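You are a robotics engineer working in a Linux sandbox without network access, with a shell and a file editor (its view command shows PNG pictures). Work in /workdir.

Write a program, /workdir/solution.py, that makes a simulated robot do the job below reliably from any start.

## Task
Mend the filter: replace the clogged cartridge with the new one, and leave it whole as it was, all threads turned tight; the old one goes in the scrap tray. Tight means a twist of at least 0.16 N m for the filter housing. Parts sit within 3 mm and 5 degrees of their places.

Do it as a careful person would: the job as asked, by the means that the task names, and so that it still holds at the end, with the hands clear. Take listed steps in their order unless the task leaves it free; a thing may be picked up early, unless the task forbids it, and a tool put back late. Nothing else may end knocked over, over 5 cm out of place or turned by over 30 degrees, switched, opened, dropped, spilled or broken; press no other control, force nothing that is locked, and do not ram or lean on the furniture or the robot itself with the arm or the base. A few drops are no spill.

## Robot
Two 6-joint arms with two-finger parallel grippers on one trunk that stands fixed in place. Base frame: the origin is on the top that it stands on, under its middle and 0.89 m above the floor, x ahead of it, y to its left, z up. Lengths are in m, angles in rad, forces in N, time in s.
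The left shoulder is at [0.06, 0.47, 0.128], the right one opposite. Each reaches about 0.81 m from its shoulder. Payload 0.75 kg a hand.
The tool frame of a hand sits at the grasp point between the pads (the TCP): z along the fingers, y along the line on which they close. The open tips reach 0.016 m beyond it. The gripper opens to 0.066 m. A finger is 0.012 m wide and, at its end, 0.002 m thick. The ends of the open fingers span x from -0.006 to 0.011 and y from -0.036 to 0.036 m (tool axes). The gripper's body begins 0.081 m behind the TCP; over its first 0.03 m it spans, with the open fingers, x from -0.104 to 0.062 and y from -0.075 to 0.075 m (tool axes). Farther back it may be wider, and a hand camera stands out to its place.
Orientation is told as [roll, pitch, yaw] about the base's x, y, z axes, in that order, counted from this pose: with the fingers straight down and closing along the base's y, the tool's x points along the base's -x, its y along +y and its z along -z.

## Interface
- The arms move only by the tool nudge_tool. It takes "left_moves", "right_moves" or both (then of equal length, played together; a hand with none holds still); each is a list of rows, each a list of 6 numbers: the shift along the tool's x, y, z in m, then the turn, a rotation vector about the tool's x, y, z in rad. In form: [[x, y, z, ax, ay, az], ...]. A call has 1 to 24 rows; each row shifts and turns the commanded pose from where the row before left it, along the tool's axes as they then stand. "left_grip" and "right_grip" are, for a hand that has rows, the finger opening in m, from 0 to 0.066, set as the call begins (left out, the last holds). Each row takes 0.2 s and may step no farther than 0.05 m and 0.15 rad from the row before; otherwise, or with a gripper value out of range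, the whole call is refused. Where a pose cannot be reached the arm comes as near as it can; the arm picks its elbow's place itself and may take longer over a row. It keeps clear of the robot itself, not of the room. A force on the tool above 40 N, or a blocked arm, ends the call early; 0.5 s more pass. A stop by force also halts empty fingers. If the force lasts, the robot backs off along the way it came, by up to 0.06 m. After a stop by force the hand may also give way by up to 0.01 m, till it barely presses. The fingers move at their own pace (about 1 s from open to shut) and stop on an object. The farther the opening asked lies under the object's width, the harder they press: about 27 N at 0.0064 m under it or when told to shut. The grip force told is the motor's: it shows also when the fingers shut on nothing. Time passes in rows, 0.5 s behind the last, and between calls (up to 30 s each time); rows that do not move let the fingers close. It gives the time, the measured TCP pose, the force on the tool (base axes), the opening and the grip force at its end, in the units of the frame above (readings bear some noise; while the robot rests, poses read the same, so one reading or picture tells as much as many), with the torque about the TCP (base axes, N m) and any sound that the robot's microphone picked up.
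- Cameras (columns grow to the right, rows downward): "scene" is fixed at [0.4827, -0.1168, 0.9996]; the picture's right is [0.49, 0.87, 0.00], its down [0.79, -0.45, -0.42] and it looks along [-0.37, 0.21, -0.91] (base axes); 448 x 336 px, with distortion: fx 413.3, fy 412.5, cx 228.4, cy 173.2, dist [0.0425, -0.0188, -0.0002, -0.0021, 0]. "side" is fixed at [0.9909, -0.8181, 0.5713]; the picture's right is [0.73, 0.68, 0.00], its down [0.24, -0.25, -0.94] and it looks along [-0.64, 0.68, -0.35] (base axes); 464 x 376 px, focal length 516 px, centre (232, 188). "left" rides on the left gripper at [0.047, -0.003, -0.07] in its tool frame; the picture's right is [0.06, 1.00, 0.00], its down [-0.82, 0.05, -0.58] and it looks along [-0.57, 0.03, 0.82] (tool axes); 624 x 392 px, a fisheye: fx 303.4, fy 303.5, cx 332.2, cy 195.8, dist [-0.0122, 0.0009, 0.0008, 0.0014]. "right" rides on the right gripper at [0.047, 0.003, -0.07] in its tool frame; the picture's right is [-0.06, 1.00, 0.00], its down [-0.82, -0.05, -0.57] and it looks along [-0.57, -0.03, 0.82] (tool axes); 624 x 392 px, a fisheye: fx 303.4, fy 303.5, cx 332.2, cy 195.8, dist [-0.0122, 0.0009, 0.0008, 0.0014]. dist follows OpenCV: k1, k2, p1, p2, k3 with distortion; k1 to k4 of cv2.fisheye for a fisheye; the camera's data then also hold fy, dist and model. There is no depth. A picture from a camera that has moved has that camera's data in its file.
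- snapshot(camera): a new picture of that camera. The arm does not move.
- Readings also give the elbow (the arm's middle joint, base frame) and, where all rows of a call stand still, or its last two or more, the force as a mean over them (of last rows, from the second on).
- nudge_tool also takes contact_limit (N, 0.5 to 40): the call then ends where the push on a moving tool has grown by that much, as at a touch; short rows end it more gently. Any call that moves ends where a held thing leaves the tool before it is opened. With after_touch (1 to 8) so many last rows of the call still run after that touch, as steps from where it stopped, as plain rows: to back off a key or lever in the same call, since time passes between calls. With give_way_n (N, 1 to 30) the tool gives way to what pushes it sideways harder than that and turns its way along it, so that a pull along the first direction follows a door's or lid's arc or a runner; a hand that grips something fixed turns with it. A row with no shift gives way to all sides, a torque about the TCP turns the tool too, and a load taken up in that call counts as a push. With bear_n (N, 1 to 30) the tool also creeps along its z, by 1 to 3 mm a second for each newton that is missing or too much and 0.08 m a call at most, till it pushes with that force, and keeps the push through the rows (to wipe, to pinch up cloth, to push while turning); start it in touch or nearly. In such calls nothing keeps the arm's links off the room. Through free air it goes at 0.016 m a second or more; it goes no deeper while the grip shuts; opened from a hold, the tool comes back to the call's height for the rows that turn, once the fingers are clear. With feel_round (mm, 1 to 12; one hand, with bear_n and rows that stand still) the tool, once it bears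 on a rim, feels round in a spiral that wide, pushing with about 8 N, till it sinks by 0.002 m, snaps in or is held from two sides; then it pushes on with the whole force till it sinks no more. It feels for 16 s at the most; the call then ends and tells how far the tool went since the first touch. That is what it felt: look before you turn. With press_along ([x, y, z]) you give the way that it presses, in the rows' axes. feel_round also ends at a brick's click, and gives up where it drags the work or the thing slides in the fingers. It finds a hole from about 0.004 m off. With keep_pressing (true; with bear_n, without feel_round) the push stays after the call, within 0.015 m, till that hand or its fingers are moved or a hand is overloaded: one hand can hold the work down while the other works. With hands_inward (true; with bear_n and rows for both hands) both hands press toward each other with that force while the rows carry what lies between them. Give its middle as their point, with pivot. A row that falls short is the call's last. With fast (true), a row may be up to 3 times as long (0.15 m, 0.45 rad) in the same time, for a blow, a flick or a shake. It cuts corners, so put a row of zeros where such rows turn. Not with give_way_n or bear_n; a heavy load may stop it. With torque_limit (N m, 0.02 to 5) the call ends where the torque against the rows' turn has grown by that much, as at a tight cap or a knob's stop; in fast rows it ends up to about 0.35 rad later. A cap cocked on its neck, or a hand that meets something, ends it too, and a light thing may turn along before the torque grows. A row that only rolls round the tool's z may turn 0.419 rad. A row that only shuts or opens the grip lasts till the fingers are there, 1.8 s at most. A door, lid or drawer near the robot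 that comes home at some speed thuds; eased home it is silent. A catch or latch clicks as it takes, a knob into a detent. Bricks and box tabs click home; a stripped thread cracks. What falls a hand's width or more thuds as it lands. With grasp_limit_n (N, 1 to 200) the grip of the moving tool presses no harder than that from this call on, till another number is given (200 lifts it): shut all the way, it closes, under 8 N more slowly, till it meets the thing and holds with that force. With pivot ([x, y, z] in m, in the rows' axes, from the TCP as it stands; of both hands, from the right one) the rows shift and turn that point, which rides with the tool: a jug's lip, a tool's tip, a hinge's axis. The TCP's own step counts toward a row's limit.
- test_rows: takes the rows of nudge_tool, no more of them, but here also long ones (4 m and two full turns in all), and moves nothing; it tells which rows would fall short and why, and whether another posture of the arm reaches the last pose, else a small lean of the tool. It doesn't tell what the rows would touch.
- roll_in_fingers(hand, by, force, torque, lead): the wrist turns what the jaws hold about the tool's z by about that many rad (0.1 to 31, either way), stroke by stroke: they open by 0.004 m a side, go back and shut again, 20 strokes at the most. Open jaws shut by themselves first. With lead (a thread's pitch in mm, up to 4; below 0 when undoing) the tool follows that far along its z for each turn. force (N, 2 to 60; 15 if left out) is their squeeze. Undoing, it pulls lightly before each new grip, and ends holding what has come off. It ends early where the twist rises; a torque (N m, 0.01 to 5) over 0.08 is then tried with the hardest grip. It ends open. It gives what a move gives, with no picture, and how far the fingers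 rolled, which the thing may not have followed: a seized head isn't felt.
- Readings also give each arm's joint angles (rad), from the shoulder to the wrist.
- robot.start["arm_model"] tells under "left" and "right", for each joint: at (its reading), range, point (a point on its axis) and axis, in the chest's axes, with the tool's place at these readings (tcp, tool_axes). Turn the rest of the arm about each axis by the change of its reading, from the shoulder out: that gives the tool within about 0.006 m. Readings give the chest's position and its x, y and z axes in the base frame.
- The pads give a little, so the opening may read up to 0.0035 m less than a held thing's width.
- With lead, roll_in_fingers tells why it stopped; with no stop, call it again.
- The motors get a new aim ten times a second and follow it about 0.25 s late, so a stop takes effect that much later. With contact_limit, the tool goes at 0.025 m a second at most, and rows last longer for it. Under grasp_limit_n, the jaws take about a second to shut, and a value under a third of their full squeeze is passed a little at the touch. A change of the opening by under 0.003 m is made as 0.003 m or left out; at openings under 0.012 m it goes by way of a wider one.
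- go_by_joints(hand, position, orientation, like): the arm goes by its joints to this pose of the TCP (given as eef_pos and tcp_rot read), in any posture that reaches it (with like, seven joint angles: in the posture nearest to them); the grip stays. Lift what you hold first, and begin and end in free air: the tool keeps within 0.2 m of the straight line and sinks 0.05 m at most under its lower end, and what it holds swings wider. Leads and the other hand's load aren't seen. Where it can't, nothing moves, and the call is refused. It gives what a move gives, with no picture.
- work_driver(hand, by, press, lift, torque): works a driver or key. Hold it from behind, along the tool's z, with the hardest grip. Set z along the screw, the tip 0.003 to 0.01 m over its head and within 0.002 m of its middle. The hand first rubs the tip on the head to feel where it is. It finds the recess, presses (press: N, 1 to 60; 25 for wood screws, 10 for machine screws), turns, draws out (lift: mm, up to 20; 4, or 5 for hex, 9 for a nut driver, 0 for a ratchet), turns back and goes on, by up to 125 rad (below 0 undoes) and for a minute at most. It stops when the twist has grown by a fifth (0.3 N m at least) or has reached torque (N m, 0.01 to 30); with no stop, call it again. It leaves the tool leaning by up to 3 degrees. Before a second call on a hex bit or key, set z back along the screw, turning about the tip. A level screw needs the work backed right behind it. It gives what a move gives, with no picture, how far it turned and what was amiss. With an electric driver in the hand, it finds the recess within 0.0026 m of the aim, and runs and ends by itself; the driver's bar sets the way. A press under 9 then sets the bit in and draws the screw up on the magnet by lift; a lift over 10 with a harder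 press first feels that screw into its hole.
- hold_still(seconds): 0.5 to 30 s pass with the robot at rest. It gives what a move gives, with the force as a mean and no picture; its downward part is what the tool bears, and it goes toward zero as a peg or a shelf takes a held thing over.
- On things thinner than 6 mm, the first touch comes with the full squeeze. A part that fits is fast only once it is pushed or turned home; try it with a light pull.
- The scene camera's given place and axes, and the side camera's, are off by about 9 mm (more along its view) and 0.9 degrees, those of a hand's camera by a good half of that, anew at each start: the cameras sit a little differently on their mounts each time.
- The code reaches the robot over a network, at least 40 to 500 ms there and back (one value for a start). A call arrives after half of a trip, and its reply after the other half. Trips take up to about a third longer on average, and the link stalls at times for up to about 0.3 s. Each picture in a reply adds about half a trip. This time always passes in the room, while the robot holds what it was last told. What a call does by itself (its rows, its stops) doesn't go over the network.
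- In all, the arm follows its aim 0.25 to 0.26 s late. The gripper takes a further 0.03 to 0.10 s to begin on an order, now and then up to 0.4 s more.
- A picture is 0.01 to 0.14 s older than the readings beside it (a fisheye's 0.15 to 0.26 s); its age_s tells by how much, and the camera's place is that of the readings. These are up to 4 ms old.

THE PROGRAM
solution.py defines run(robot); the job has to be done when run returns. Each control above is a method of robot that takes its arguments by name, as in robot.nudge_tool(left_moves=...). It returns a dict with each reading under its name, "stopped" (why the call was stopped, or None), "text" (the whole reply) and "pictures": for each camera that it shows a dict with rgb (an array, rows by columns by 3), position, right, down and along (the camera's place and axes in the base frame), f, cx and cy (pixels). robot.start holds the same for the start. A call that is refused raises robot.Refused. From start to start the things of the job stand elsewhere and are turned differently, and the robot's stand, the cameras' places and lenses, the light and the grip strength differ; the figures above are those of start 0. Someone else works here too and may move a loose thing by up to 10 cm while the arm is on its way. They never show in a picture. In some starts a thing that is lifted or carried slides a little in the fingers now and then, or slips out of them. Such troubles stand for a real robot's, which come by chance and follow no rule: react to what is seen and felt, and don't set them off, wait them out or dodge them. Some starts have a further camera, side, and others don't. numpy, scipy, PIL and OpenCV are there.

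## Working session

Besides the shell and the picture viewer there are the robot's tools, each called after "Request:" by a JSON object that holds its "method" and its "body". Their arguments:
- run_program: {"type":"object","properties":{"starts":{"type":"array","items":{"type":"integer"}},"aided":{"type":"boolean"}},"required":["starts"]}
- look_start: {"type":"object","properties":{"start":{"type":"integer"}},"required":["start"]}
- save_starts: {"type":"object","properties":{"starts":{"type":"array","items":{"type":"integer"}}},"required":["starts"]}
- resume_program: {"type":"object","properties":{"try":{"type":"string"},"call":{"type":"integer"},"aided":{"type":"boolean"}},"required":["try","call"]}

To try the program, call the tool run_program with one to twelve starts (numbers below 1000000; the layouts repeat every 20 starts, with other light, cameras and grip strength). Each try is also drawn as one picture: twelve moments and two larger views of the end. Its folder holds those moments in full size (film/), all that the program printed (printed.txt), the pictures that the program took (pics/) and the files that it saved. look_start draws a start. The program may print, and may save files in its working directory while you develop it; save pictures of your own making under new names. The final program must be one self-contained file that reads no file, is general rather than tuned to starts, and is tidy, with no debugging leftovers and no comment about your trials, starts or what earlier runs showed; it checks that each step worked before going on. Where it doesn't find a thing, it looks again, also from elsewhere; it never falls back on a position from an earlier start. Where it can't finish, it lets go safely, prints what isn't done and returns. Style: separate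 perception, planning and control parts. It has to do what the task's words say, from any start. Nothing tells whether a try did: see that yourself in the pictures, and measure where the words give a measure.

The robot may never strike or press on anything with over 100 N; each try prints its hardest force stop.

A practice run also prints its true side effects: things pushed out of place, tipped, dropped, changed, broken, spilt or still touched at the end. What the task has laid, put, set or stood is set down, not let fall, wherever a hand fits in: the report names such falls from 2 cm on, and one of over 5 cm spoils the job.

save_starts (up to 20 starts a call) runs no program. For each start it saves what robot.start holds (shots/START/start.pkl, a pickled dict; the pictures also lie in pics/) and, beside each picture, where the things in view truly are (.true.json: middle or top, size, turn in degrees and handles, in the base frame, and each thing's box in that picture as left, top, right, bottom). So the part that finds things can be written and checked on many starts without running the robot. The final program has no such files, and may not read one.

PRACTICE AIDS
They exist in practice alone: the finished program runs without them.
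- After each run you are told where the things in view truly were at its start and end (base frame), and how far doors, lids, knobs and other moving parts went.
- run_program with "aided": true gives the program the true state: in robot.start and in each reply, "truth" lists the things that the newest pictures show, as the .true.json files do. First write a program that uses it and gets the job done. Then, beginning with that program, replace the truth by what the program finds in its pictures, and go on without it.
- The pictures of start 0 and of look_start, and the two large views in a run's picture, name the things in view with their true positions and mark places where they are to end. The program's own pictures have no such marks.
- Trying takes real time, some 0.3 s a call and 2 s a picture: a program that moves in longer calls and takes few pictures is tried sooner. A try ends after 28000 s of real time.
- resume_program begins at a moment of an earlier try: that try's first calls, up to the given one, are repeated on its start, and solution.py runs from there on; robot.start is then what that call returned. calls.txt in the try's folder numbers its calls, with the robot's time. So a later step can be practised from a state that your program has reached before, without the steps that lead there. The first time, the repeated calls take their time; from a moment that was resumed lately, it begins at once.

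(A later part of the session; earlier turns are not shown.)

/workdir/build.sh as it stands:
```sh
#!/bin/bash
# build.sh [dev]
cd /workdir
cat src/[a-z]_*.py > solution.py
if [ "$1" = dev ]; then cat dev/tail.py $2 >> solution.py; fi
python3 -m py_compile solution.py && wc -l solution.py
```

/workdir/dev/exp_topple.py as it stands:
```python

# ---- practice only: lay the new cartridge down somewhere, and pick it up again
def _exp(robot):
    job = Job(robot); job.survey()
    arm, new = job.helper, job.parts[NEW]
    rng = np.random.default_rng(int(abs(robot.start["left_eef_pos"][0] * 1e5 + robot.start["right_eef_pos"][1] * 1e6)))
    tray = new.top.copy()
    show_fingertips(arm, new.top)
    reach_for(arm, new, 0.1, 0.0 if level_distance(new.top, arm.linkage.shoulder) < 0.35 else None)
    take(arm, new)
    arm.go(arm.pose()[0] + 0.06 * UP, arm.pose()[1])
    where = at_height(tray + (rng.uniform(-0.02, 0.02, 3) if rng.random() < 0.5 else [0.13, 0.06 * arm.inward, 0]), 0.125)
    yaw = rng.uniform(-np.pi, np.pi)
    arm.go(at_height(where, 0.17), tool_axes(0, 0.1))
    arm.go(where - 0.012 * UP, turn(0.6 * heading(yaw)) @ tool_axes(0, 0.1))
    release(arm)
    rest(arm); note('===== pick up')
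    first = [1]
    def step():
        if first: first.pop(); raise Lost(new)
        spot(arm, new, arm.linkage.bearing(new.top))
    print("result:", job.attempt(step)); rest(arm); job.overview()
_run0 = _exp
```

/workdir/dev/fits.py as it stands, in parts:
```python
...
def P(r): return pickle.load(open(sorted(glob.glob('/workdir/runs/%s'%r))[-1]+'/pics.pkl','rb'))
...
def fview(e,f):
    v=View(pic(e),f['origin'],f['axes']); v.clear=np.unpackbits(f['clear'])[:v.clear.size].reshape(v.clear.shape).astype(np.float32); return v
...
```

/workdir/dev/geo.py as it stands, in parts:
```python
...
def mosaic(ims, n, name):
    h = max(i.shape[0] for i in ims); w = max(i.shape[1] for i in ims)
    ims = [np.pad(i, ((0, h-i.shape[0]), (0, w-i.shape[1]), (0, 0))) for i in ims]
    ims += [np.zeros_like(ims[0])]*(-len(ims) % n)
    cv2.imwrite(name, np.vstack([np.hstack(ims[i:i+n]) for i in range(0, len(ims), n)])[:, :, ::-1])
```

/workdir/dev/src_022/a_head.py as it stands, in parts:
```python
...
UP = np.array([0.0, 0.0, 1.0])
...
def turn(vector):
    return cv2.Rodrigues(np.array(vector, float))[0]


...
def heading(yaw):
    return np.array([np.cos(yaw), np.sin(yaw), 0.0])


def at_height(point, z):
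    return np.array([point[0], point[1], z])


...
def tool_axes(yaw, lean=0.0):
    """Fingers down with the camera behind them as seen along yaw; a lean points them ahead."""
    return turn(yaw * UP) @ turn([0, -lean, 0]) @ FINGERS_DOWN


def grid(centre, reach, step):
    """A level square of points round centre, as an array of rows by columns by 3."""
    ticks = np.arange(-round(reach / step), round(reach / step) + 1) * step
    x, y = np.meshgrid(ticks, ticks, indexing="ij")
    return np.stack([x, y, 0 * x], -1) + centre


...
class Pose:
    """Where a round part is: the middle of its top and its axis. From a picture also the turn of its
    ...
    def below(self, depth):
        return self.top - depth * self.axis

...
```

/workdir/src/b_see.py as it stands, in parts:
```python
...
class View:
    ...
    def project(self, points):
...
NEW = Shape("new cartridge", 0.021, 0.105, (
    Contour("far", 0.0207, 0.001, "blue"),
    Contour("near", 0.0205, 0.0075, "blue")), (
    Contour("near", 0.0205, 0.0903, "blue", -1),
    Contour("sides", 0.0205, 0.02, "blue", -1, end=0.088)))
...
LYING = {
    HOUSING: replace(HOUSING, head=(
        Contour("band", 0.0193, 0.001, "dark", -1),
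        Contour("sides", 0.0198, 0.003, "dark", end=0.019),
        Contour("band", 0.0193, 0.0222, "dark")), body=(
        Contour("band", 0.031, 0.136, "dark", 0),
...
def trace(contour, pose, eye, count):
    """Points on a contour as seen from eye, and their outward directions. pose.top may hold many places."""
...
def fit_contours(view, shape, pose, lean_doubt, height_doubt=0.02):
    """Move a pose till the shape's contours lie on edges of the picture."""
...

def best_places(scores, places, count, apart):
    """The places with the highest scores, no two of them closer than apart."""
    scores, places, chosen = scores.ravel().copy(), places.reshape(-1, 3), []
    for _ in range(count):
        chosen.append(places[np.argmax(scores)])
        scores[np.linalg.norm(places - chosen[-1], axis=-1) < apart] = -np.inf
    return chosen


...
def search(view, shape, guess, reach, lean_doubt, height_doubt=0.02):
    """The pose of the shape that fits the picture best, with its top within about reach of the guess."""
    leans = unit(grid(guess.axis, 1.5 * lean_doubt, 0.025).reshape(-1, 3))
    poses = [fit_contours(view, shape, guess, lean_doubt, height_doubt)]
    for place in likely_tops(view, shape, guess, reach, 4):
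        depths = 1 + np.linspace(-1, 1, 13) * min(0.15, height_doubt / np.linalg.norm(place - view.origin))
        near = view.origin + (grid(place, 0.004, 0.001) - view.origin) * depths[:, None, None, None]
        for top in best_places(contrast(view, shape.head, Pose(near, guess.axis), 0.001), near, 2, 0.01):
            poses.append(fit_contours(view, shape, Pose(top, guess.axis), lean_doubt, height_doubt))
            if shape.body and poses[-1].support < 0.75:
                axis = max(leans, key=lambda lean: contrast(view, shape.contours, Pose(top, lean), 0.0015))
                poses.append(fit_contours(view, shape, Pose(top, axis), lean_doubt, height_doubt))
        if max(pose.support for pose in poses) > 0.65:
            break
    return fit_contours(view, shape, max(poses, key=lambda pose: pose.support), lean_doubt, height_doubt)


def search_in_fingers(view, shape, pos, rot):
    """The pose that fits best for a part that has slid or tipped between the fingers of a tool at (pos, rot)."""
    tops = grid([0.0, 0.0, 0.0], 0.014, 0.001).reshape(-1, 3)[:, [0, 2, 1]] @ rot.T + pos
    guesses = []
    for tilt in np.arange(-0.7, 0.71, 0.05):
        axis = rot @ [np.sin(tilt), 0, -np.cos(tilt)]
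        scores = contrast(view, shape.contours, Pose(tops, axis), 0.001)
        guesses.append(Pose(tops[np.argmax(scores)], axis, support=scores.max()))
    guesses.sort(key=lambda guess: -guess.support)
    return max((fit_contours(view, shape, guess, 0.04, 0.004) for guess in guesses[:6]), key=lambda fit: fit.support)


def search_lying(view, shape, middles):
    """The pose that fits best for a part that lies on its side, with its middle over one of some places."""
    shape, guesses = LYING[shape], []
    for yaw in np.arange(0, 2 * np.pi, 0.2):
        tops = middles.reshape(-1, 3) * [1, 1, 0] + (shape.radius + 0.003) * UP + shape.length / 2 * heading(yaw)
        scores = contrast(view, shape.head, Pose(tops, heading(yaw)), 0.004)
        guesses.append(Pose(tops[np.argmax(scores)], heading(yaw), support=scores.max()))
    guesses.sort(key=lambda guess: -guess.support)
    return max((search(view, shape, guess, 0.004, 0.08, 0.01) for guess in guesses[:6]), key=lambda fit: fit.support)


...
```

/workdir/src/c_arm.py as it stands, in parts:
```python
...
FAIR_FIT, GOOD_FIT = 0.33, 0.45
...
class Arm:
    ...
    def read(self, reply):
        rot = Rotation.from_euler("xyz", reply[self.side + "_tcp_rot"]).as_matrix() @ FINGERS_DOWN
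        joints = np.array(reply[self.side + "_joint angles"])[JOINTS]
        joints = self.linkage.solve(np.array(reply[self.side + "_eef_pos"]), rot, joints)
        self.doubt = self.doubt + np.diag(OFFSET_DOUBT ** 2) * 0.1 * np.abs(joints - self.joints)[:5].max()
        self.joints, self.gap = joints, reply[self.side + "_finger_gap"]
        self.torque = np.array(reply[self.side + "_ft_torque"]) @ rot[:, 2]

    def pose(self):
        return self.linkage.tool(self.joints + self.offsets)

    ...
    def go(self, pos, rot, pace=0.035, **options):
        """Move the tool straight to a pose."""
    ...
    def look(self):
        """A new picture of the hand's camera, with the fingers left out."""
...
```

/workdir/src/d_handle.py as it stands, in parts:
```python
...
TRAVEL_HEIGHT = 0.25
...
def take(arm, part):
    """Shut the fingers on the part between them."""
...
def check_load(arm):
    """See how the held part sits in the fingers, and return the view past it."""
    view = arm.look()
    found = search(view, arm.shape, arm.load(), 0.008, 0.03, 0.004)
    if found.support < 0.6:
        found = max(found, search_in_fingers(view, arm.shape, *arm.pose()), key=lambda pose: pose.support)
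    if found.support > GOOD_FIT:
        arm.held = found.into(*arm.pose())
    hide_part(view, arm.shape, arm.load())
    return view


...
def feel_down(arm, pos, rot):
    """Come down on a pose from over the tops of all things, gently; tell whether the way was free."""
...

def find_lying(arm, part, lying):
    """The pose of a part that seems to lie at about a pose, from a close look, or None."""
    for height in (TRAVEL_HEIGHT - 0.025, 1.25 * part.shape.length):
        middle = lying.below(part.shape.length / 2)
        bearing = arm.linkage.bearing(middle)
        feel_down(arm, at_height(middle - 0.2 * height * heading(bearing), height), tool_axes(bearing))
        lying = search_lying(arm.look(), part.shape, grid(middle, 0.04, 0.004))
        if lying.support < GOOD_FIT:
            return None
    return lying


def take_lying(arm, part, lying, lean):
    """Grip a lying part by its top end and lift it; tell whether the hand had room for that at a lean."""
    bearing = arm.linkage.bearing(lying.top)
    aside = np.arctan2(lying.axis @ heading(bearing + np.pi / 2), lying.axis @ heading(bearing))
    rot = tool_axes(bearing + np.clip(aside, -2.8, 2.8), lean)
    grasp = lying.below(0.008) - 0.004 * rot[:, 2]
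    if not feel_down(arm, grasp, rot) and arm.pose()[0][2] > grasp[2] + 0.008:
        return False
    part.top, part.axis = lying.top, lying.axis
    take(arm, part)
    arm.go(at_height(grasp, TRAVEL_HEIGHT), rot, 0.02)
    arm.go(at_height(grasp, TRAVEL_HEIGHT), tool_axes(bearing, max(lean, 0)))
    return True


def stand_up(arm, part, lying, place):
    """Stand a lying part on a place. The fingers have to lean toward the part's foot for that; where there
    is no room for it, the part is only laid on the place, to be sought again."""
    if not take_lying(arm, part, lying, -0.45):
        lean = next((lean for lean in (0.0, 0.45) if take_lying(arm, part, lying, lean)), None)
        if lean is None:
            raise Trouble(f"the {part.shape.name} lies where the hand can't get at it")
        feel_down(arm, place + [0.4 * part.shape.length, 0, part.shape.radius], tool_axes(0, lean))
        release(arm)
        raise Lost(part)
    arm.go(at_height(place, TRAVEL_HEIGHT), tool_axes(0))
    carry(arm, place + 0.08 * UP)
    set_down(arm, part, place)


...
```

```bash
cd /workdir && sed -n '/SLIP/,$p' runs/028_start40/trace.txt | grep -E "STOP|SLIP|TROUBLE|lying |take/grip|release/grip| fit new|in fingers" | grep -v "r0.14\|r0.04 sup 0\.[0-3]" | cut -c1-215 | head -75; grep -h SLIP runs/028_*/trace.txt | cut -c1-120
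```

```text
#148 t291.0 SLIP the new cartridge has slipped out of the fingers [115.5, 283.0, 215.9]  stopped in row 7 (left hand): the held thing left the tool; the commanded pose is now the measured one []
!!!!! TROUBLE the new cartridge has slipped out of the fingers
#149 t293 l let_go/release/grip n1 0.066  p [115.3, 283.0, 215.6] gap 66.1 Fz -0.5 Tz 0.01  
!!!!! TROUBLE the new cartridge can't be found
   pic41 lying new cartridge sup 0.48 flipped 0.45 top [90.4, 289.6, 24.1] axis [ 0.41 -0.91 -0.09] ([0.098, 0.32, 0.042], 69, 'err', [-29.1, 17.2, -13.1])
   pic42 lying new cartridge sup 0.36 flipped 0.28 top [74.1, 355.1, 42.1] axis [-0.38  0.92  0.03] ([0.098, 0.32, 0.042], 69, 'err', [-3.9, -13.4, -1.6])
   pic43 lying new cartridge sup 0.29 flipped 0.31 top [101.8, 282.2, 32.3] axis [ 0.5  -0.86 -0.07] ([0.098, 0.32, 0.042], 69, 'err', [-22.5, 7.5, -6.1])
   pic44 lying new cartridge sup 0.71 flipped 0.49 top [67.2, 364.8, 55.6] axis [-0.42  0.89  0.18] ([0.098, 0.32, 0.042], 69, 'err', [-9.0, -2.1, 4.2])
   pic45 lying new cartridge sup 0.50 flipped 0.62 top [106.0, 276.0, 30.8] axis [ 0.34 -0.89 -0.29] ([0.098, 0.319, 0.042], 69, 'err', [-9.7, 3.9, 4.2])
   pic46 lying new cartridge sup 0.40 flipped 0.24 top [78.0, 343.7, 18.9] axis [-0.37  0.93  0.01] ([0.098, 0.319, 0.042], 69, 'err', [-0.4, -24.0, -23.7])
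   pic47 lying new cartridge sup 0.25 flipped 0.24 top [94.7, 208.2, 27.0] axis [-0.94 -0.35  0.01] ([0.098, 0.319, 0.042], 69, 'err', [45.9, -92.6, -15.8])
!!!!! TROUBLE the new cartridge can't be found
   pic53 lying new cartridge sup 0.45 flipped 0.34 top [91.6, 290.3, 29.6] axis [ 0.45 -0.89  0.06] ([0.098, 0.319, 0.042], 69, 'err', [-29.9, 18.2, -15.3])
   pic54 lying new cartridge sup 0.40 flipped 0.30 top [75.5, 360.7, 28.9] axis [-0.32  0.93  0.15] ([0.098, 0.319, 0.042], 69, 'err', [-5.5, -7.4, -20.9])
   pic55 lying new cartridge sup 0.36 flipped 0.39 top [111.3, 266.1, 31.6] axis [ 0.46 -0.87 -0.16] ([0.098, 0.319, 0.042], 69, 'err', [-10.8, -7.0, -2.2])
   pic56 lying new cartridge sup 0.42 flipped 0.38 top [74.1, 363.4, 32.3] axis [-0.34  0.93  0.13] ([0.098, 0.318, 0.042], 69, 'err', [-6.3, -3.5, -16.6])
   pic57 lying new cartridge sup 0.72 flipped 0.48 top [67.7, 363.3, 56.0] axis [-0.42  0.89  0.17] ([0.098, 0.318, 0.042], 69, 'err', [-8.1, -1.5, 5.1])
   pic58 lying new cartridge sup 0.52 flipped 0.62 top [106.4, 274.5, 30.6] axis [ 0.34 -0.89 -0.29] ([0.099, 0.318, 0.042], 70, 'err', [-10.6, 3.4, 3.7])
   pic59 lying new cartridge sup 0.36 flipped 0.20 top [79.0, 343.3, 19.8] axis [-0.41  0.91  0.01] ([0.099, 0.318, 0.042], 70, 'err', [1.6, -22.6, -22.6])
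   pic60 lying new cartridge sup 0.27 flipped 0.25 top [84.8, 233.8, 15.9] axis [-0.92 -0.39  0.03] ([0.099, 0.318, 0.042], 70, 'err', [34.0, -63.5, -27.7])
!!!!! TROUBLE the new cartridge can't be found
   pic66 lying new cartridge sup 0.46 flipped 0.45 top [94.9, 284.7, 31.7] axis [ 0.42 -0.9  -0.08] ([0.099, 0.317, 0.042], 70, 'err', [-26.5, 15.0, -6.0])
   pic67 lying new cartridge sup 0.41 flipped 0.26 top [75.5, 358.3, 26.9] axis [-0.33  0.93  0.13] ([0.099, 0.317, 0.042], 70, 'err', [-6.0, -7.7, -22.1])
   pic68 lying new cartridge sup 0.32 flipped 0.31 top [-0.8, 297.8, 26.9] axis [-0.5   0.87 -0.02] ([0.03, 0.272, 0.028], 86, 'err', [-4.7, -19.7, -0.1])
   pic69 lying new cartridge sup 0.73 flipped 0.41 top [-1.3, 319.7, 42.0] axis [-0.45  0.89  0.04] ([0.03, 0.272, 0.028], 86, 'err', [-7.6, 0.9, 11.9])
   pic70 lying new cartridge sup 0.62 flipped 0.49 top [39.8, 234.4, 20.6] axis [ 0.43 -0.9  -0.12] ([0.03, 0.272, 0.028], 86, 'err', [-12.5, 9.5, -1.2])
   pic71 lying new cartridge sup 0.57 flipped 0.56 top [48.1, 231.4, 32.5] axis [ 0.49 -0.87  0.06] ([0.03, 0.272, 0.028], 86, 'err', [-7.7, 5.0, 1.3])
#318 t952 l take_lying/take/grip n1 0  p [45.1, 236.2, 36.5] gap 41.3 Fz 4.7 Tz -0.05  
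   pic72 fit new cartridge r0.008 sup 0.07 top [39.5, 275.2, 148.4] d [-19.7, -7.5, -2.7] ax [-0.2  0.4] T [0.064, 0.279, 0.103] tilt 174 yaw -127.0 err [-24.3, -4.2, -7.1]
   in fingers sup 0.30 top [65.2, 282.5, 159.8] ax [-29.8  -0.4]
#329 t987 l set_down/release/grip n1 0.066  p [55.2, 283.3, 100.6] gap 66.1 Fz 0.2 Tz 0.01  
   pic73 fit new cartridge r0.02 sup 0.59 top [54.7, 283.9, 103.6] d [-5.7, 0.9, -5.4] ax [-3.  -1.3] T [0.059, 0.28, 0.057] tilt 180 yaw -127.0 err [-1.5, 5.0, -5.9]
   pic74 fit new cartridge r0.025 sup 0.73 top [62.3, 286.3, 109.6] d [4.5, 1.7, 0.6] ax [ 2.8 -2.2] T [0.059, 0.28, 0.057] tilt 180 yaw -127.0 err [0.8, 8.4, 0.2]
   pic75 fit new cartridge r0.015 sup 0.65 top [67.1, 288.1, 110.7] d [-5.3, 6.0, 1.7] ax [-0.   0.4] T [0.059, 0.28, 0.057] tilt 180 yaw -127.0 err [8.2, 7.8, 1.2]
   pic76 fit new cartridge r0.015 sup 0.62 top [67.2, 288.6, 109.3] d [-0.5, -1.2, 0.3] ax [ 0.3 -0.1] T [0.059, 0.28, 0.057] tilt 180 yaw -127.0 err [8.0, 8.7, -0.2]
   pic77 fit new cartridge r0.015 sup 0.56 top [66.0, 288.9, 109.5] d [-0.8, -0.2, 0.5] ax [-0.2  0. ] T [0.059, 0.28, 0.057] tilt 180 yaw -127.0 err [7.2, 8.9, 0.0]
#341 t1008 l fit_new/take/grip n1 0  p [66.3, 289.8, 108.4] gap 39.9 Fz 0.3 Tz 0.10  
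   pic78 fit new cartridge r0.008 sup 0.45 top [280.6, 31.5, 319.0] d [-3.6, 7.4, -1.4] ax [-6. 12.] T [0.289, 0.006, 0.251] tilt 169 yaw 169.0 err [-2.9, 14.5, 16.9]
   in fingers sup 0.47 top [280.6, 31.5, 319.0] ax [-6. 12.]
   pic79 fit new cartridge r0.008 sup 0.50 top [219.0, -19.3, 215.7] d [0.3, -0.0, -0.2] ax [0.1 0.7] T [0.218, -0.031, 0.144] tilt 176 yaw 160.0 err [0.9, 11.0, 19.3]
   in fingers sup 0.55 top [219.8, -23.1, 204.1] ax [ 0.5 -0.5]
   pic80 fit new cartridge r0.008 sup 0.61 top [201.7, -48.7, 156.2] d [0.0, 0.0, 0.0] ax [-0.1  0.5] T [0.213, -0.046, 0.095] tilt 177 yaw 154.0 err [-11.2, -3.1, 8.7]
   pic81 fit new cartridge r0.008 sup 0.62 top [201.1, -45.1, 147.6] d [0.0, -0.0, -0.2] ax [-0.  -1.6] T [0.213, -0.043, 0.092] tilt 176 yaw 154.0 err [-11.8, -0.6, 3.1]
   pic82 fit new cartridge r0.008 sup 0.61 top [200.7, -44.9, 145.8] d [-0.0, 0.1, 0.4] ax [ 0. -2.] T [0.213, -0.042, 0.092] tilt 176 yaw 154.0 err [-12.3, -1.0, 1.3]
   pic83 fit new cartridge r0.008 sup 0.63 top [200.6, -40.1, 150.5] d [0.0, -0.0, -0.3] ax [ 0.7 -2.3] T [0.212, -0.038, 0.099] tilt 176 yaw 153.0 err [-12.0, 0.0, -0.9]
   pic84 fit new cartridge r0.008 sup 0.62 top [201.7, -44.3, 148.7] d [-0.0, 0.0, 0.2] ax [ 0.6 -1.5] T [0.213, -0.043, 0.097] tilt 177 yaw 153.0 err [-11.8, 0.1, -0.8]
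   pic85 fit new cartridge r0.008 sup 0.62 top [202.0, -43.6, 147.8] d [0.0, -0.0, 0.0] ax [ 0.8 -1.8] T [0.214, -0.042, 0.097] tilt 177 yaw 153.0 err [-12.7, 0.0, -1.7]
   pic86 fit new cartridge r0.008 sup 0.59 top [198.6, -38.1, 153.2] d [-0.0, 0.1, 0.1] ax [ 0.6 -1.8] T [0.211, -0.037, 0.104] tilt 177 yaw 153.0 err [-12.9, 0.5, -3.3]
   in fingers sup 0.60 top [198.6, -38.0, 153.4] ax [ 0.6 -1.7]
   pic87 fit new cartridge r0.008 sup 0.60 top [200.4, -42.0, 152.6] d [-0.0, 0.0, 0.1] ax [ 0.  -1.3] T [0.213, -0.042, 0.103] tilt 177 yaw 153.0 err [-12.6, 1.2, -2.9]
   in fingers sup 0.59 top [200.7, -43.2, 148.8] ax [ 1.7 -7.3]
   pic88 fit new cartridge r0.008 sup 0.62 top [200.0, -38.9, 153.4] d [-0.0, 0.1, 0.3] ax [ 0.2 -1.1] T [0.212, -0.039, 0.104] tilt 178 yaw 153.0 err [-12.1, 1.1, -3.0]
   pic89 fit new cartridge r0.008 sup 0.60 top [199.8, -40.9, 153.8] d [0.0, 0.0, -0.1] ax [ 0.3 -1.1] T [0.212, -0.041, 0.105] tilt 177 yaw 153.0 err [-12.5, 1.0, -3.7]
   in fingers sup 0.60 top [200.2, -42.4, 149.6] ax [ 1.5 -7.3]
   pic90 fit new cartridge r0.008 sup 0.59 top [200.7, -41.0, 153.2] d [-0.0, 0.1, 0.2] ax [ 0.  -1.1] T [0.213, -0.041, 0.104] tilt 177 yaw 153.0 err [-12.3, 1.1, -3.3]
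   in fingers sup 0.59 top [200.8, -41.1, 152.8] ax [ 0.  -1.2]
   pic91 fit new cartridge r0.008 sup 0.81 top [65.9, 287.2, 140.4] d [0.1, -1.1, -6.0] ax [ 0.1 -2.3] T [0.071, 0.284, 0.101] tilt 177 yaw 140.0 err [-5.2, 5.2, -13.1]
#405 t1128 l set_down/release/grip n1 0.066  p [67.5, 285.2, 119.5] gap 66.1 Fz 2.8 Tz 0.09  
   pic92 fit new cartridge r0.02 sup 0.67 top [67.4, 287.9, 106.4] d [-0.2, -0.2, -2.6] ax [ 0.  -0.4] T [0.073, 0.283, 0.057] tilt 180 yaw 140.0 err [-5.6, 5.3, -3.1]
!!!!! TROUBLE the new cartridge doesn't go into the neck
   pic93 fit new cartridge r0.025 sup 0.71 top [72.5, 286.2, 105.7] d [4.9, -0.3, -3.3] ax [ 3.  -0.4] T [0.073, 0.283, 0.057] tilt 180 yaw 140.0 err [-3.3, 3.5, -3.7]
   pic94 fit new cartridge r0.015 sup 0.63 top [75.6, 284.1, 106.1] d [0.7, 2.3, -2.9] ax [1.2 0.6] T [0.073, 0.283, 0.057] tilt 180 yaw 140.0 err [1.5, 0.5, -3.4]
   pic95 fit new cartridge r0.015 sup 0.62 top [73.3, 283.1, 107.1] d [1.5, -0.1, -1.9] ax [1.9 0.4] T [0.073, 0.283, 0.057] tilt 180 yaw 140.0 err [-1.5, -0.2, -2.3]
#419 t1153 l fit_new/take/grip n1 0  p [72.3, 282.1, 110.0] gap 38.1 Fz 2.5 Tz -0.04  
   pic96 fit new cartridge r0.008 sup 0.43 top [271.2, 35.5, 324.7] d [-3.6, 7.8, -1.0] ax [-4.1 10.1] T [0.283, 0.027, 0.266] tilt 173 yaw 73.0 err [-8.0, -0.7, 7.2]
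   in fingers sup 0.43 top [271.1, 35.5, 324.7] ax [-4.2 10. ]
   pic97 fit new cartridge r0.008 sup 0.48 top [201.7, -35.3, 215.5] d [-2.1, 8.3, -0.1] ax [-0.7  3.8] T [0.214, -0.039, 0.155] tilt 179 yaw 63.0 err [-11.7, 0.2, 8.1]
   in fingers sup 0.50 top [201.7, -35.4, 215.4] ax [-0.6  3.9]
   pic98 fit new cartridge r0.008 sup 0.48 top [200.6, -42.9, 152.6] d [-0.3, -0.1, 0.0] ax [-0.8 -0.9] T [0.213, -0.042, 0.092] tilt 176 yaw 63.0 err [-11.7, -0.1, 8.1]
   in fingers sup 0.53 top [202.0, -47.5, 138.4] ax [ 1.  -6.6]
   pic99 fit new cartridge r0.008 sup 0.61 top [202.2, -49.5, 139.6] d [-0.2, 0.8, 2.2] ax [ 0.3 -3.3] T [0.214, -0.045, 0.092] tilt 175 yaw 62.0 err [-12.1, -1.5, -4.8]
   pic100 fit new cartridge r0.008 sup 0.58 top [201.7, -47.6, 139.4] d [-0.0, -0.0, -0.0] ax [ 0.4 -4. ] T [0.213, -0.043, 0.092] tilt 175 yaw 62.0 err [-11.7, -1.0, -5.0]
   in fingers sup 0.53 top [201.9, -48.3, 137.1] ax [ 1.3 -8.4]
   pic101 fit new cartridge r0.008 sup 0.60 top [201.6, -39.5, 154.5] d [-0.1, 0.3, 0.7] ax [ 0.  -0.9] T [0.213, -0.037, 0.106] tilt 178 yaw 62.0 err [-11.4, -1.6, -4.0]
   in fingers sup 0.56 top [201.9, -40.5, 151.8] ax [ 1.7 -5.1]
#148 t291.0 SLIP the new cartridge has slipped out of the fingers [115.5, 283.0, 215.9]  stopped in row 7 (left hand): t
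#113 t212.4 SLIP the clogged cartridge has slipped out of the fingers [217.4, 22.4, 244.5]  stopped in row 6 (left hand)
#153 t300.4 SLIP the new cartridge has slipped out of the fingers [169.0, 272.1, 218.2]  stopped in row 7 (left hand): t
```

```bash
cd /workdir && python3 dev/fits.py z2 028_start40 41 42 43 44 45 56 58 66 69 70 71 75
```

```text
(no output)
```

View /workdir/v/m.png

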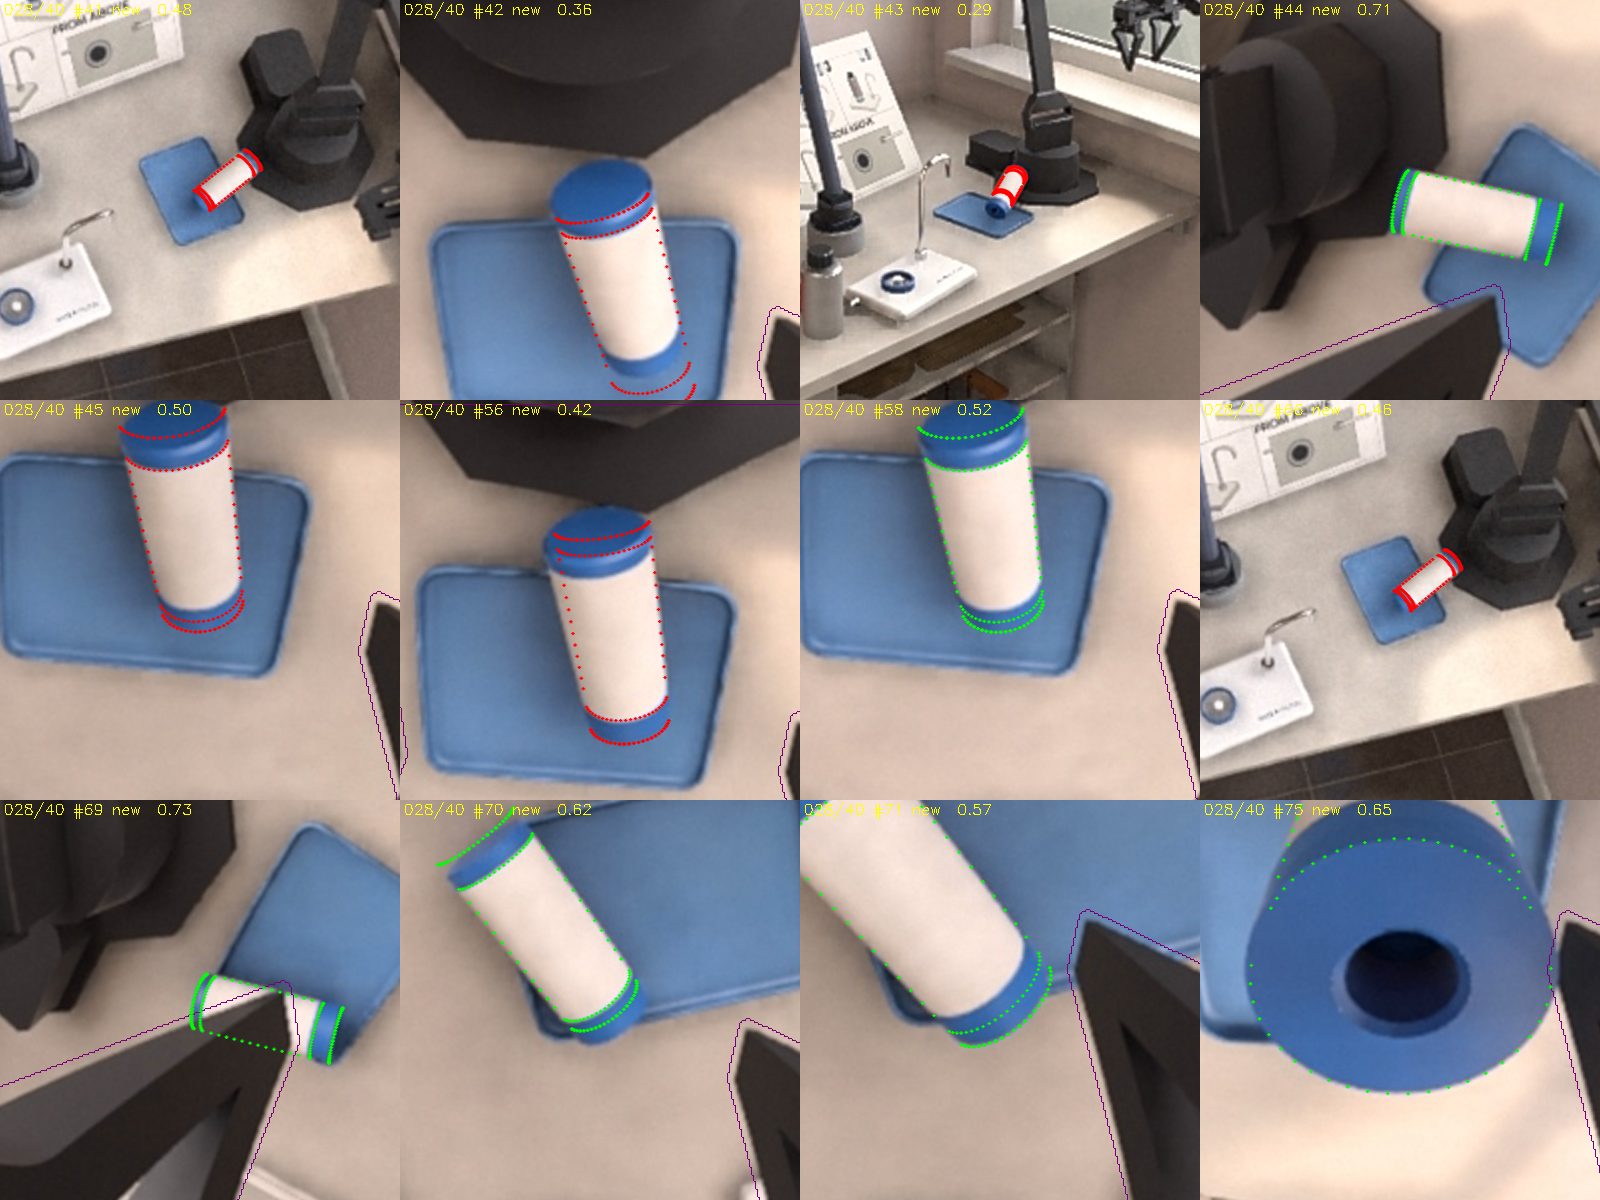

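```bash
cd /workdir && python3 - <<'E'
p='src/b_see.py'; s=open(p).read()
s=s.replace('''    return max((search(view, shape, guess, 0.004, 0.08, 0.01) for guess in guesses[:6]), key=lambda fit: fit.support)
''','''    found = best_fit(search(view, shape, guess, 0.004, 0.08, 0.01) for guess in guesses[:6])
    both_ways = found, Pose(found.below(shape.length - 0.007), -found.axis)
    return best_fit([found] + [search(view, shape, guess, 0.004, 0.15) for guess in both_ways])
''')
s=s.replace('''    return max((fit_contours(view, shape, guess, 0.04, 0.004) for guess in guesses[:6]), key=lambda fit: fit.support)
''','''    return best_fit(fit_contours(view, shape, guess, 0.04, 0.004) for guess in guesses[:6])
''')
s=s.replace('''        if max(pose.support for pose in poses) > 0.65:
            break
    return fit_contours(view, shape, max(poses, key=lambda pose: pose.support), lean_doubt, height_doubt)
''','''        if best_fit(poses).support > 0.65:
            break
    return fit_contours(view, shape, best_fit(poses), lean_doubt, height_doubt)
''')
s=s.replace('''def best_places(''','''def best_fit(poses):
    return max(poses, key=lambda pose: pose.support)


def best_places(''')
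open(p,'w').write(s)
p='src/d_handle.py'; s=open(p).read()
s=s.replace("found = max(found, search_in_fingers(view, arm.shape, *arm.pose()), key=lambda pose: pose.support)","found = best_fit([found, search_in_fingers(view, arm.shape, *arm.pose())])")
a=s.index('def find_lying('); b=s.index('def stand_up(')
s=s[:a]+'''def find_lying(arm, part, lying):
    """The pose of a part that seems to lie at about a pose, or None. Its ends differ most from the side."""
    for height in (TRAVEL_HEIGHT - 0.025, 1.25 * part.shape.length):
        middle = lying.below(part.shape.length / 2)
        bearing = arm.linkage.bearing(middle)
        yaw = bearing + yaw_from(bearing, lying.axis) % np.pi - np.pi / 2
        feel_down(arm, at_height(middle - 0.15 * height * heading(yaw), height), tool_axes(yaw))
        lying = search_lying(arm.look(), part.shape, grid(middle, 0.04, 0.004))
        if lying.support < GOOD_FIT:
            return None
    return lying


def take_lying(arm, part, lying, lean):
    """Grip a lying part by its top end and lift it; tell whether the hand had room for that at a lean."""
    bearing = arm.linkage.bearing(lying.top)
    rot = tool_axes(bearing + np.clip(yaw_from(bearing, lying.axis), -2.8, 2.8), lean)
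    grasp = lying.below(0.008) - 0.004 * rot[:, 2]
    if not feel_down(arm, grasp, rot) and arm.pose()[0][2] > grasp[2] + 0.008:
        return False
    part.top, part.axis = lying.top, lying.axis
    take(arm, part)
    arm.go(at_height(grasp, TRAVEL_HEIGHT), rot, 0.02)
    arm.go(at_height(grasp, TRAVEL_HEIGHT), tool_axes(bearing, max(lean, 0)))
    return True


'''+s[b:]
open(p,'w').write(s)
p='src/a_head.py'; s=open(p).read()
s=s.replace('''def at_height(''','''def yaw_from(yaw, direction):
    """The turn about the vertical from a yaw to a direction."""
    return np.arctan2(direction @ heading(yaw + np.pi / 2), direction @ heading(yaw))


def at_height(''')
open(p,'w').write(s)
p='dev/exp_topple.py'; s=open(p).read()
s=s.replace("(rng.uniform(-0.02, 0.02, 3) if rng.random() < 0.5 else [0.13, 0.06 * arm.inward, 0])","rng.uniform(-0.03, 0.03, 3)")
s=s.replace("arm.go(where - 0.012 * UP, turn(0.6 * heading(yaw))","arm.go(where + 0.02 * UP, turn(0.55 * heading(yaw))")
open(p,'w').write(s)
E
./build.sh dev dev/exp_topple.py
cat > /tmp/t.py <<'E'
import sys; sys.path.insert(0,'/workdir/dev')
from fits import *
ps=P('028_start40')
for k in (41,42,44,45,54,56,58,67,69,70,71):
    e=ps[k]; f=e['fits'][-1]; v=fview(e,f); t=e['truth']['new cartridge']; t0=time.time()
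    g=search_lying(v,NEW,grid(np.array(t['centre'])+[0.01,0.01,0],0.04,0.004))
    print(k,'%.2f'%g.support,g.axis.round(2),np.round((g.below(.0525)-t['centre'])*1000),'%.1f'%(time.time()-t0))
E
cat dev/lib.py | head -12; python3 /tmp/t.py
```

```text
1465 solution.py
import sys, glob, pickle, time; sys.path.insert(0,'/workdir/dev')
import numpy as np
np.set_printoptions(precision=4, suppress=True, linewidth=200)
for _f in sorted(glob.glob('/workdir/src/[a-z]_*.py')): exec(compile(open(_f).read(),_f,'exec'))
from geo import mosaic, dots, draw, big
def L(r): return pickle.load(open(sorted(glob.glob('/workdir/runs/%s'%r))[-1]+'/log.pkl','rb'))
def toolpose(e):
    s=e['cam']; return np.array(e['read'][s+'_eef_pos']), Rotation.from_euler('xyz',e['read'][s+'_tcp_rot']).as_matrix()@FINGERS_DOWN
def overlay(view,shape,pose,k=2,size=110,dbg=None,label=""):
    im=big(view.picture,k)
    for c in shape.contours:
        p=view.project(trace(c,pose,view.origin,48)[0])
41 0.47 [ 0.43 -0.9  -0.06] [-27.  14.  -8.] 20.2
42 0.37 [-0.39  0.92  0.08] [-4. -9.  6.] 18.8
44 0.76 [-0.36  0.89  0.28] [-10.  -1.   3.] 13.3
45 0.48 [ 0.32 -0.86 -0.4 ] [-11.   9.   6.] 18.8
54 0.38 [-0.34  0.94  0.02] [ -1. -18. -10.] 18.7
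56 0.47 [-0.33  0.87  0.37] [-9.  3.  3.] 18.5
58 0.50 [-0.35  0.9   0.27] [-11.   5.   5.] 19.0
67 0.51 [-0.33  0.87  0.36] [-10.   3.   3.] 18.9
69 0.69 [-0.46  0.89  0.03] [-6.  1. 14.] 11.9
70 0.61 [ 0.42 -0.9  -0.12] [-13.  10.  -1.] 20.4
71 0.59 [ 0.49 -0.87  0.05] [-8.  5.  2.] 19.5
```

```bash
cd /workdir && cat > /tmp/t.py <<'E'
import sys; sys.path.insert(0,'/workdir/dev')
from fits import *
ps=P('028_start40'); ims=[]
for k in (45,58,70,71):
    e=ps[k]; f=e['fits'][-1]; v=fview(e,f); p=Pose(*f['pose']); sh=LYING[NEW]
    for g in (p, fit_contours(v,sh,Pose(p.below(0.0978),-p.axis),0.15,0.02)):
        c=v.project(g.below(.052)); h=110; kk=230/h
        im=cv2.warpAffine(v.picture['rgb'],np.array([[kk,0,230-c[0]*kk],[0,kk,230-c[1]*kk]]),(460,460),flags=cv2.INTER_CUBIC)
        for ct in sh.contours:
            for q in (v.project(trace(ct,g,v.origin,24)[0])-c)*kk+230: cv2.circle(im,tuple(np.int32(np.clip(q,-999,999)).tolist()),1,(0,255,0),-1)
        cv2.putText(im,'%d %.2f %s'%(k,g.support,g.axis.round(2)),(3,14),0,.5,(255,255,0),1); ims.append(im)
mosaic(ims,4,'/workdir/v/m.png')
E
python3 /tmp/t.py
```

```text
(no output)
```

View /workdir/v/m.png

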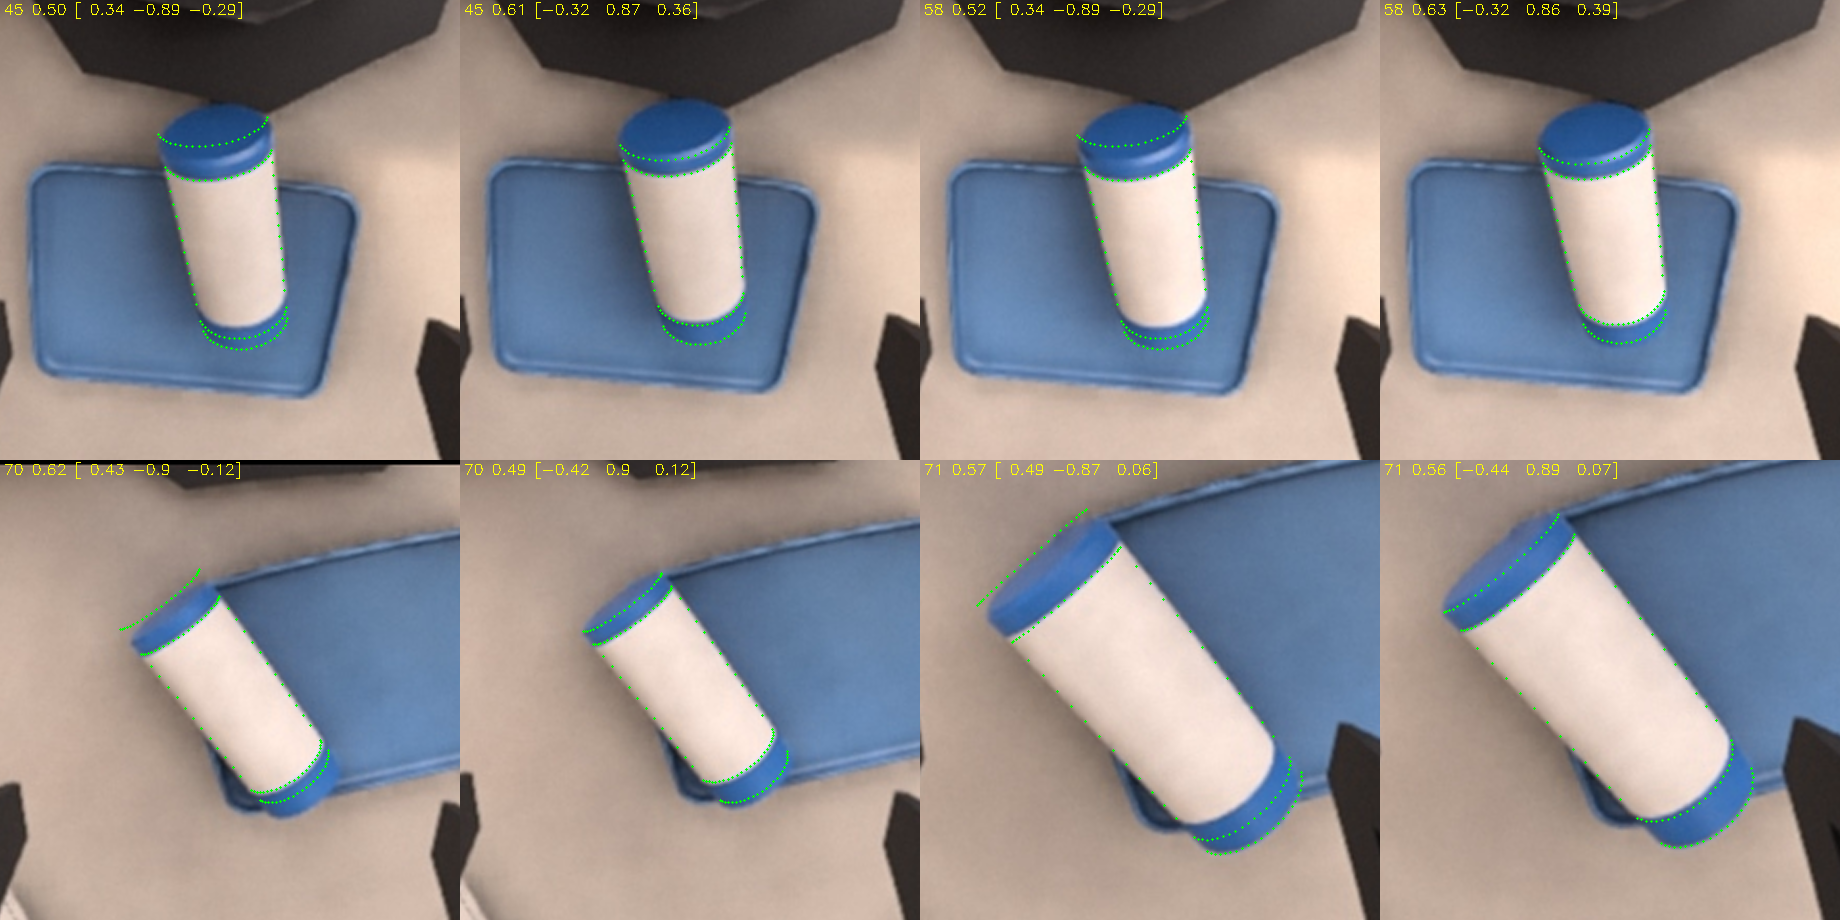

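```bash
cd /workdir && python3 - <<'E'
p='src/b_see.py'; s=open(p).read()
s=s.replace("[search(view, shape, guess, 0.004, 0.15) for guess in both_ways]","[fit_contours(view, shape, guess, 0.15) for guess in both_ways]")
open(p,'w').write(s)
E
./build.sh dev dev/exp_topple.py
```

```text
1465 solution.py
```

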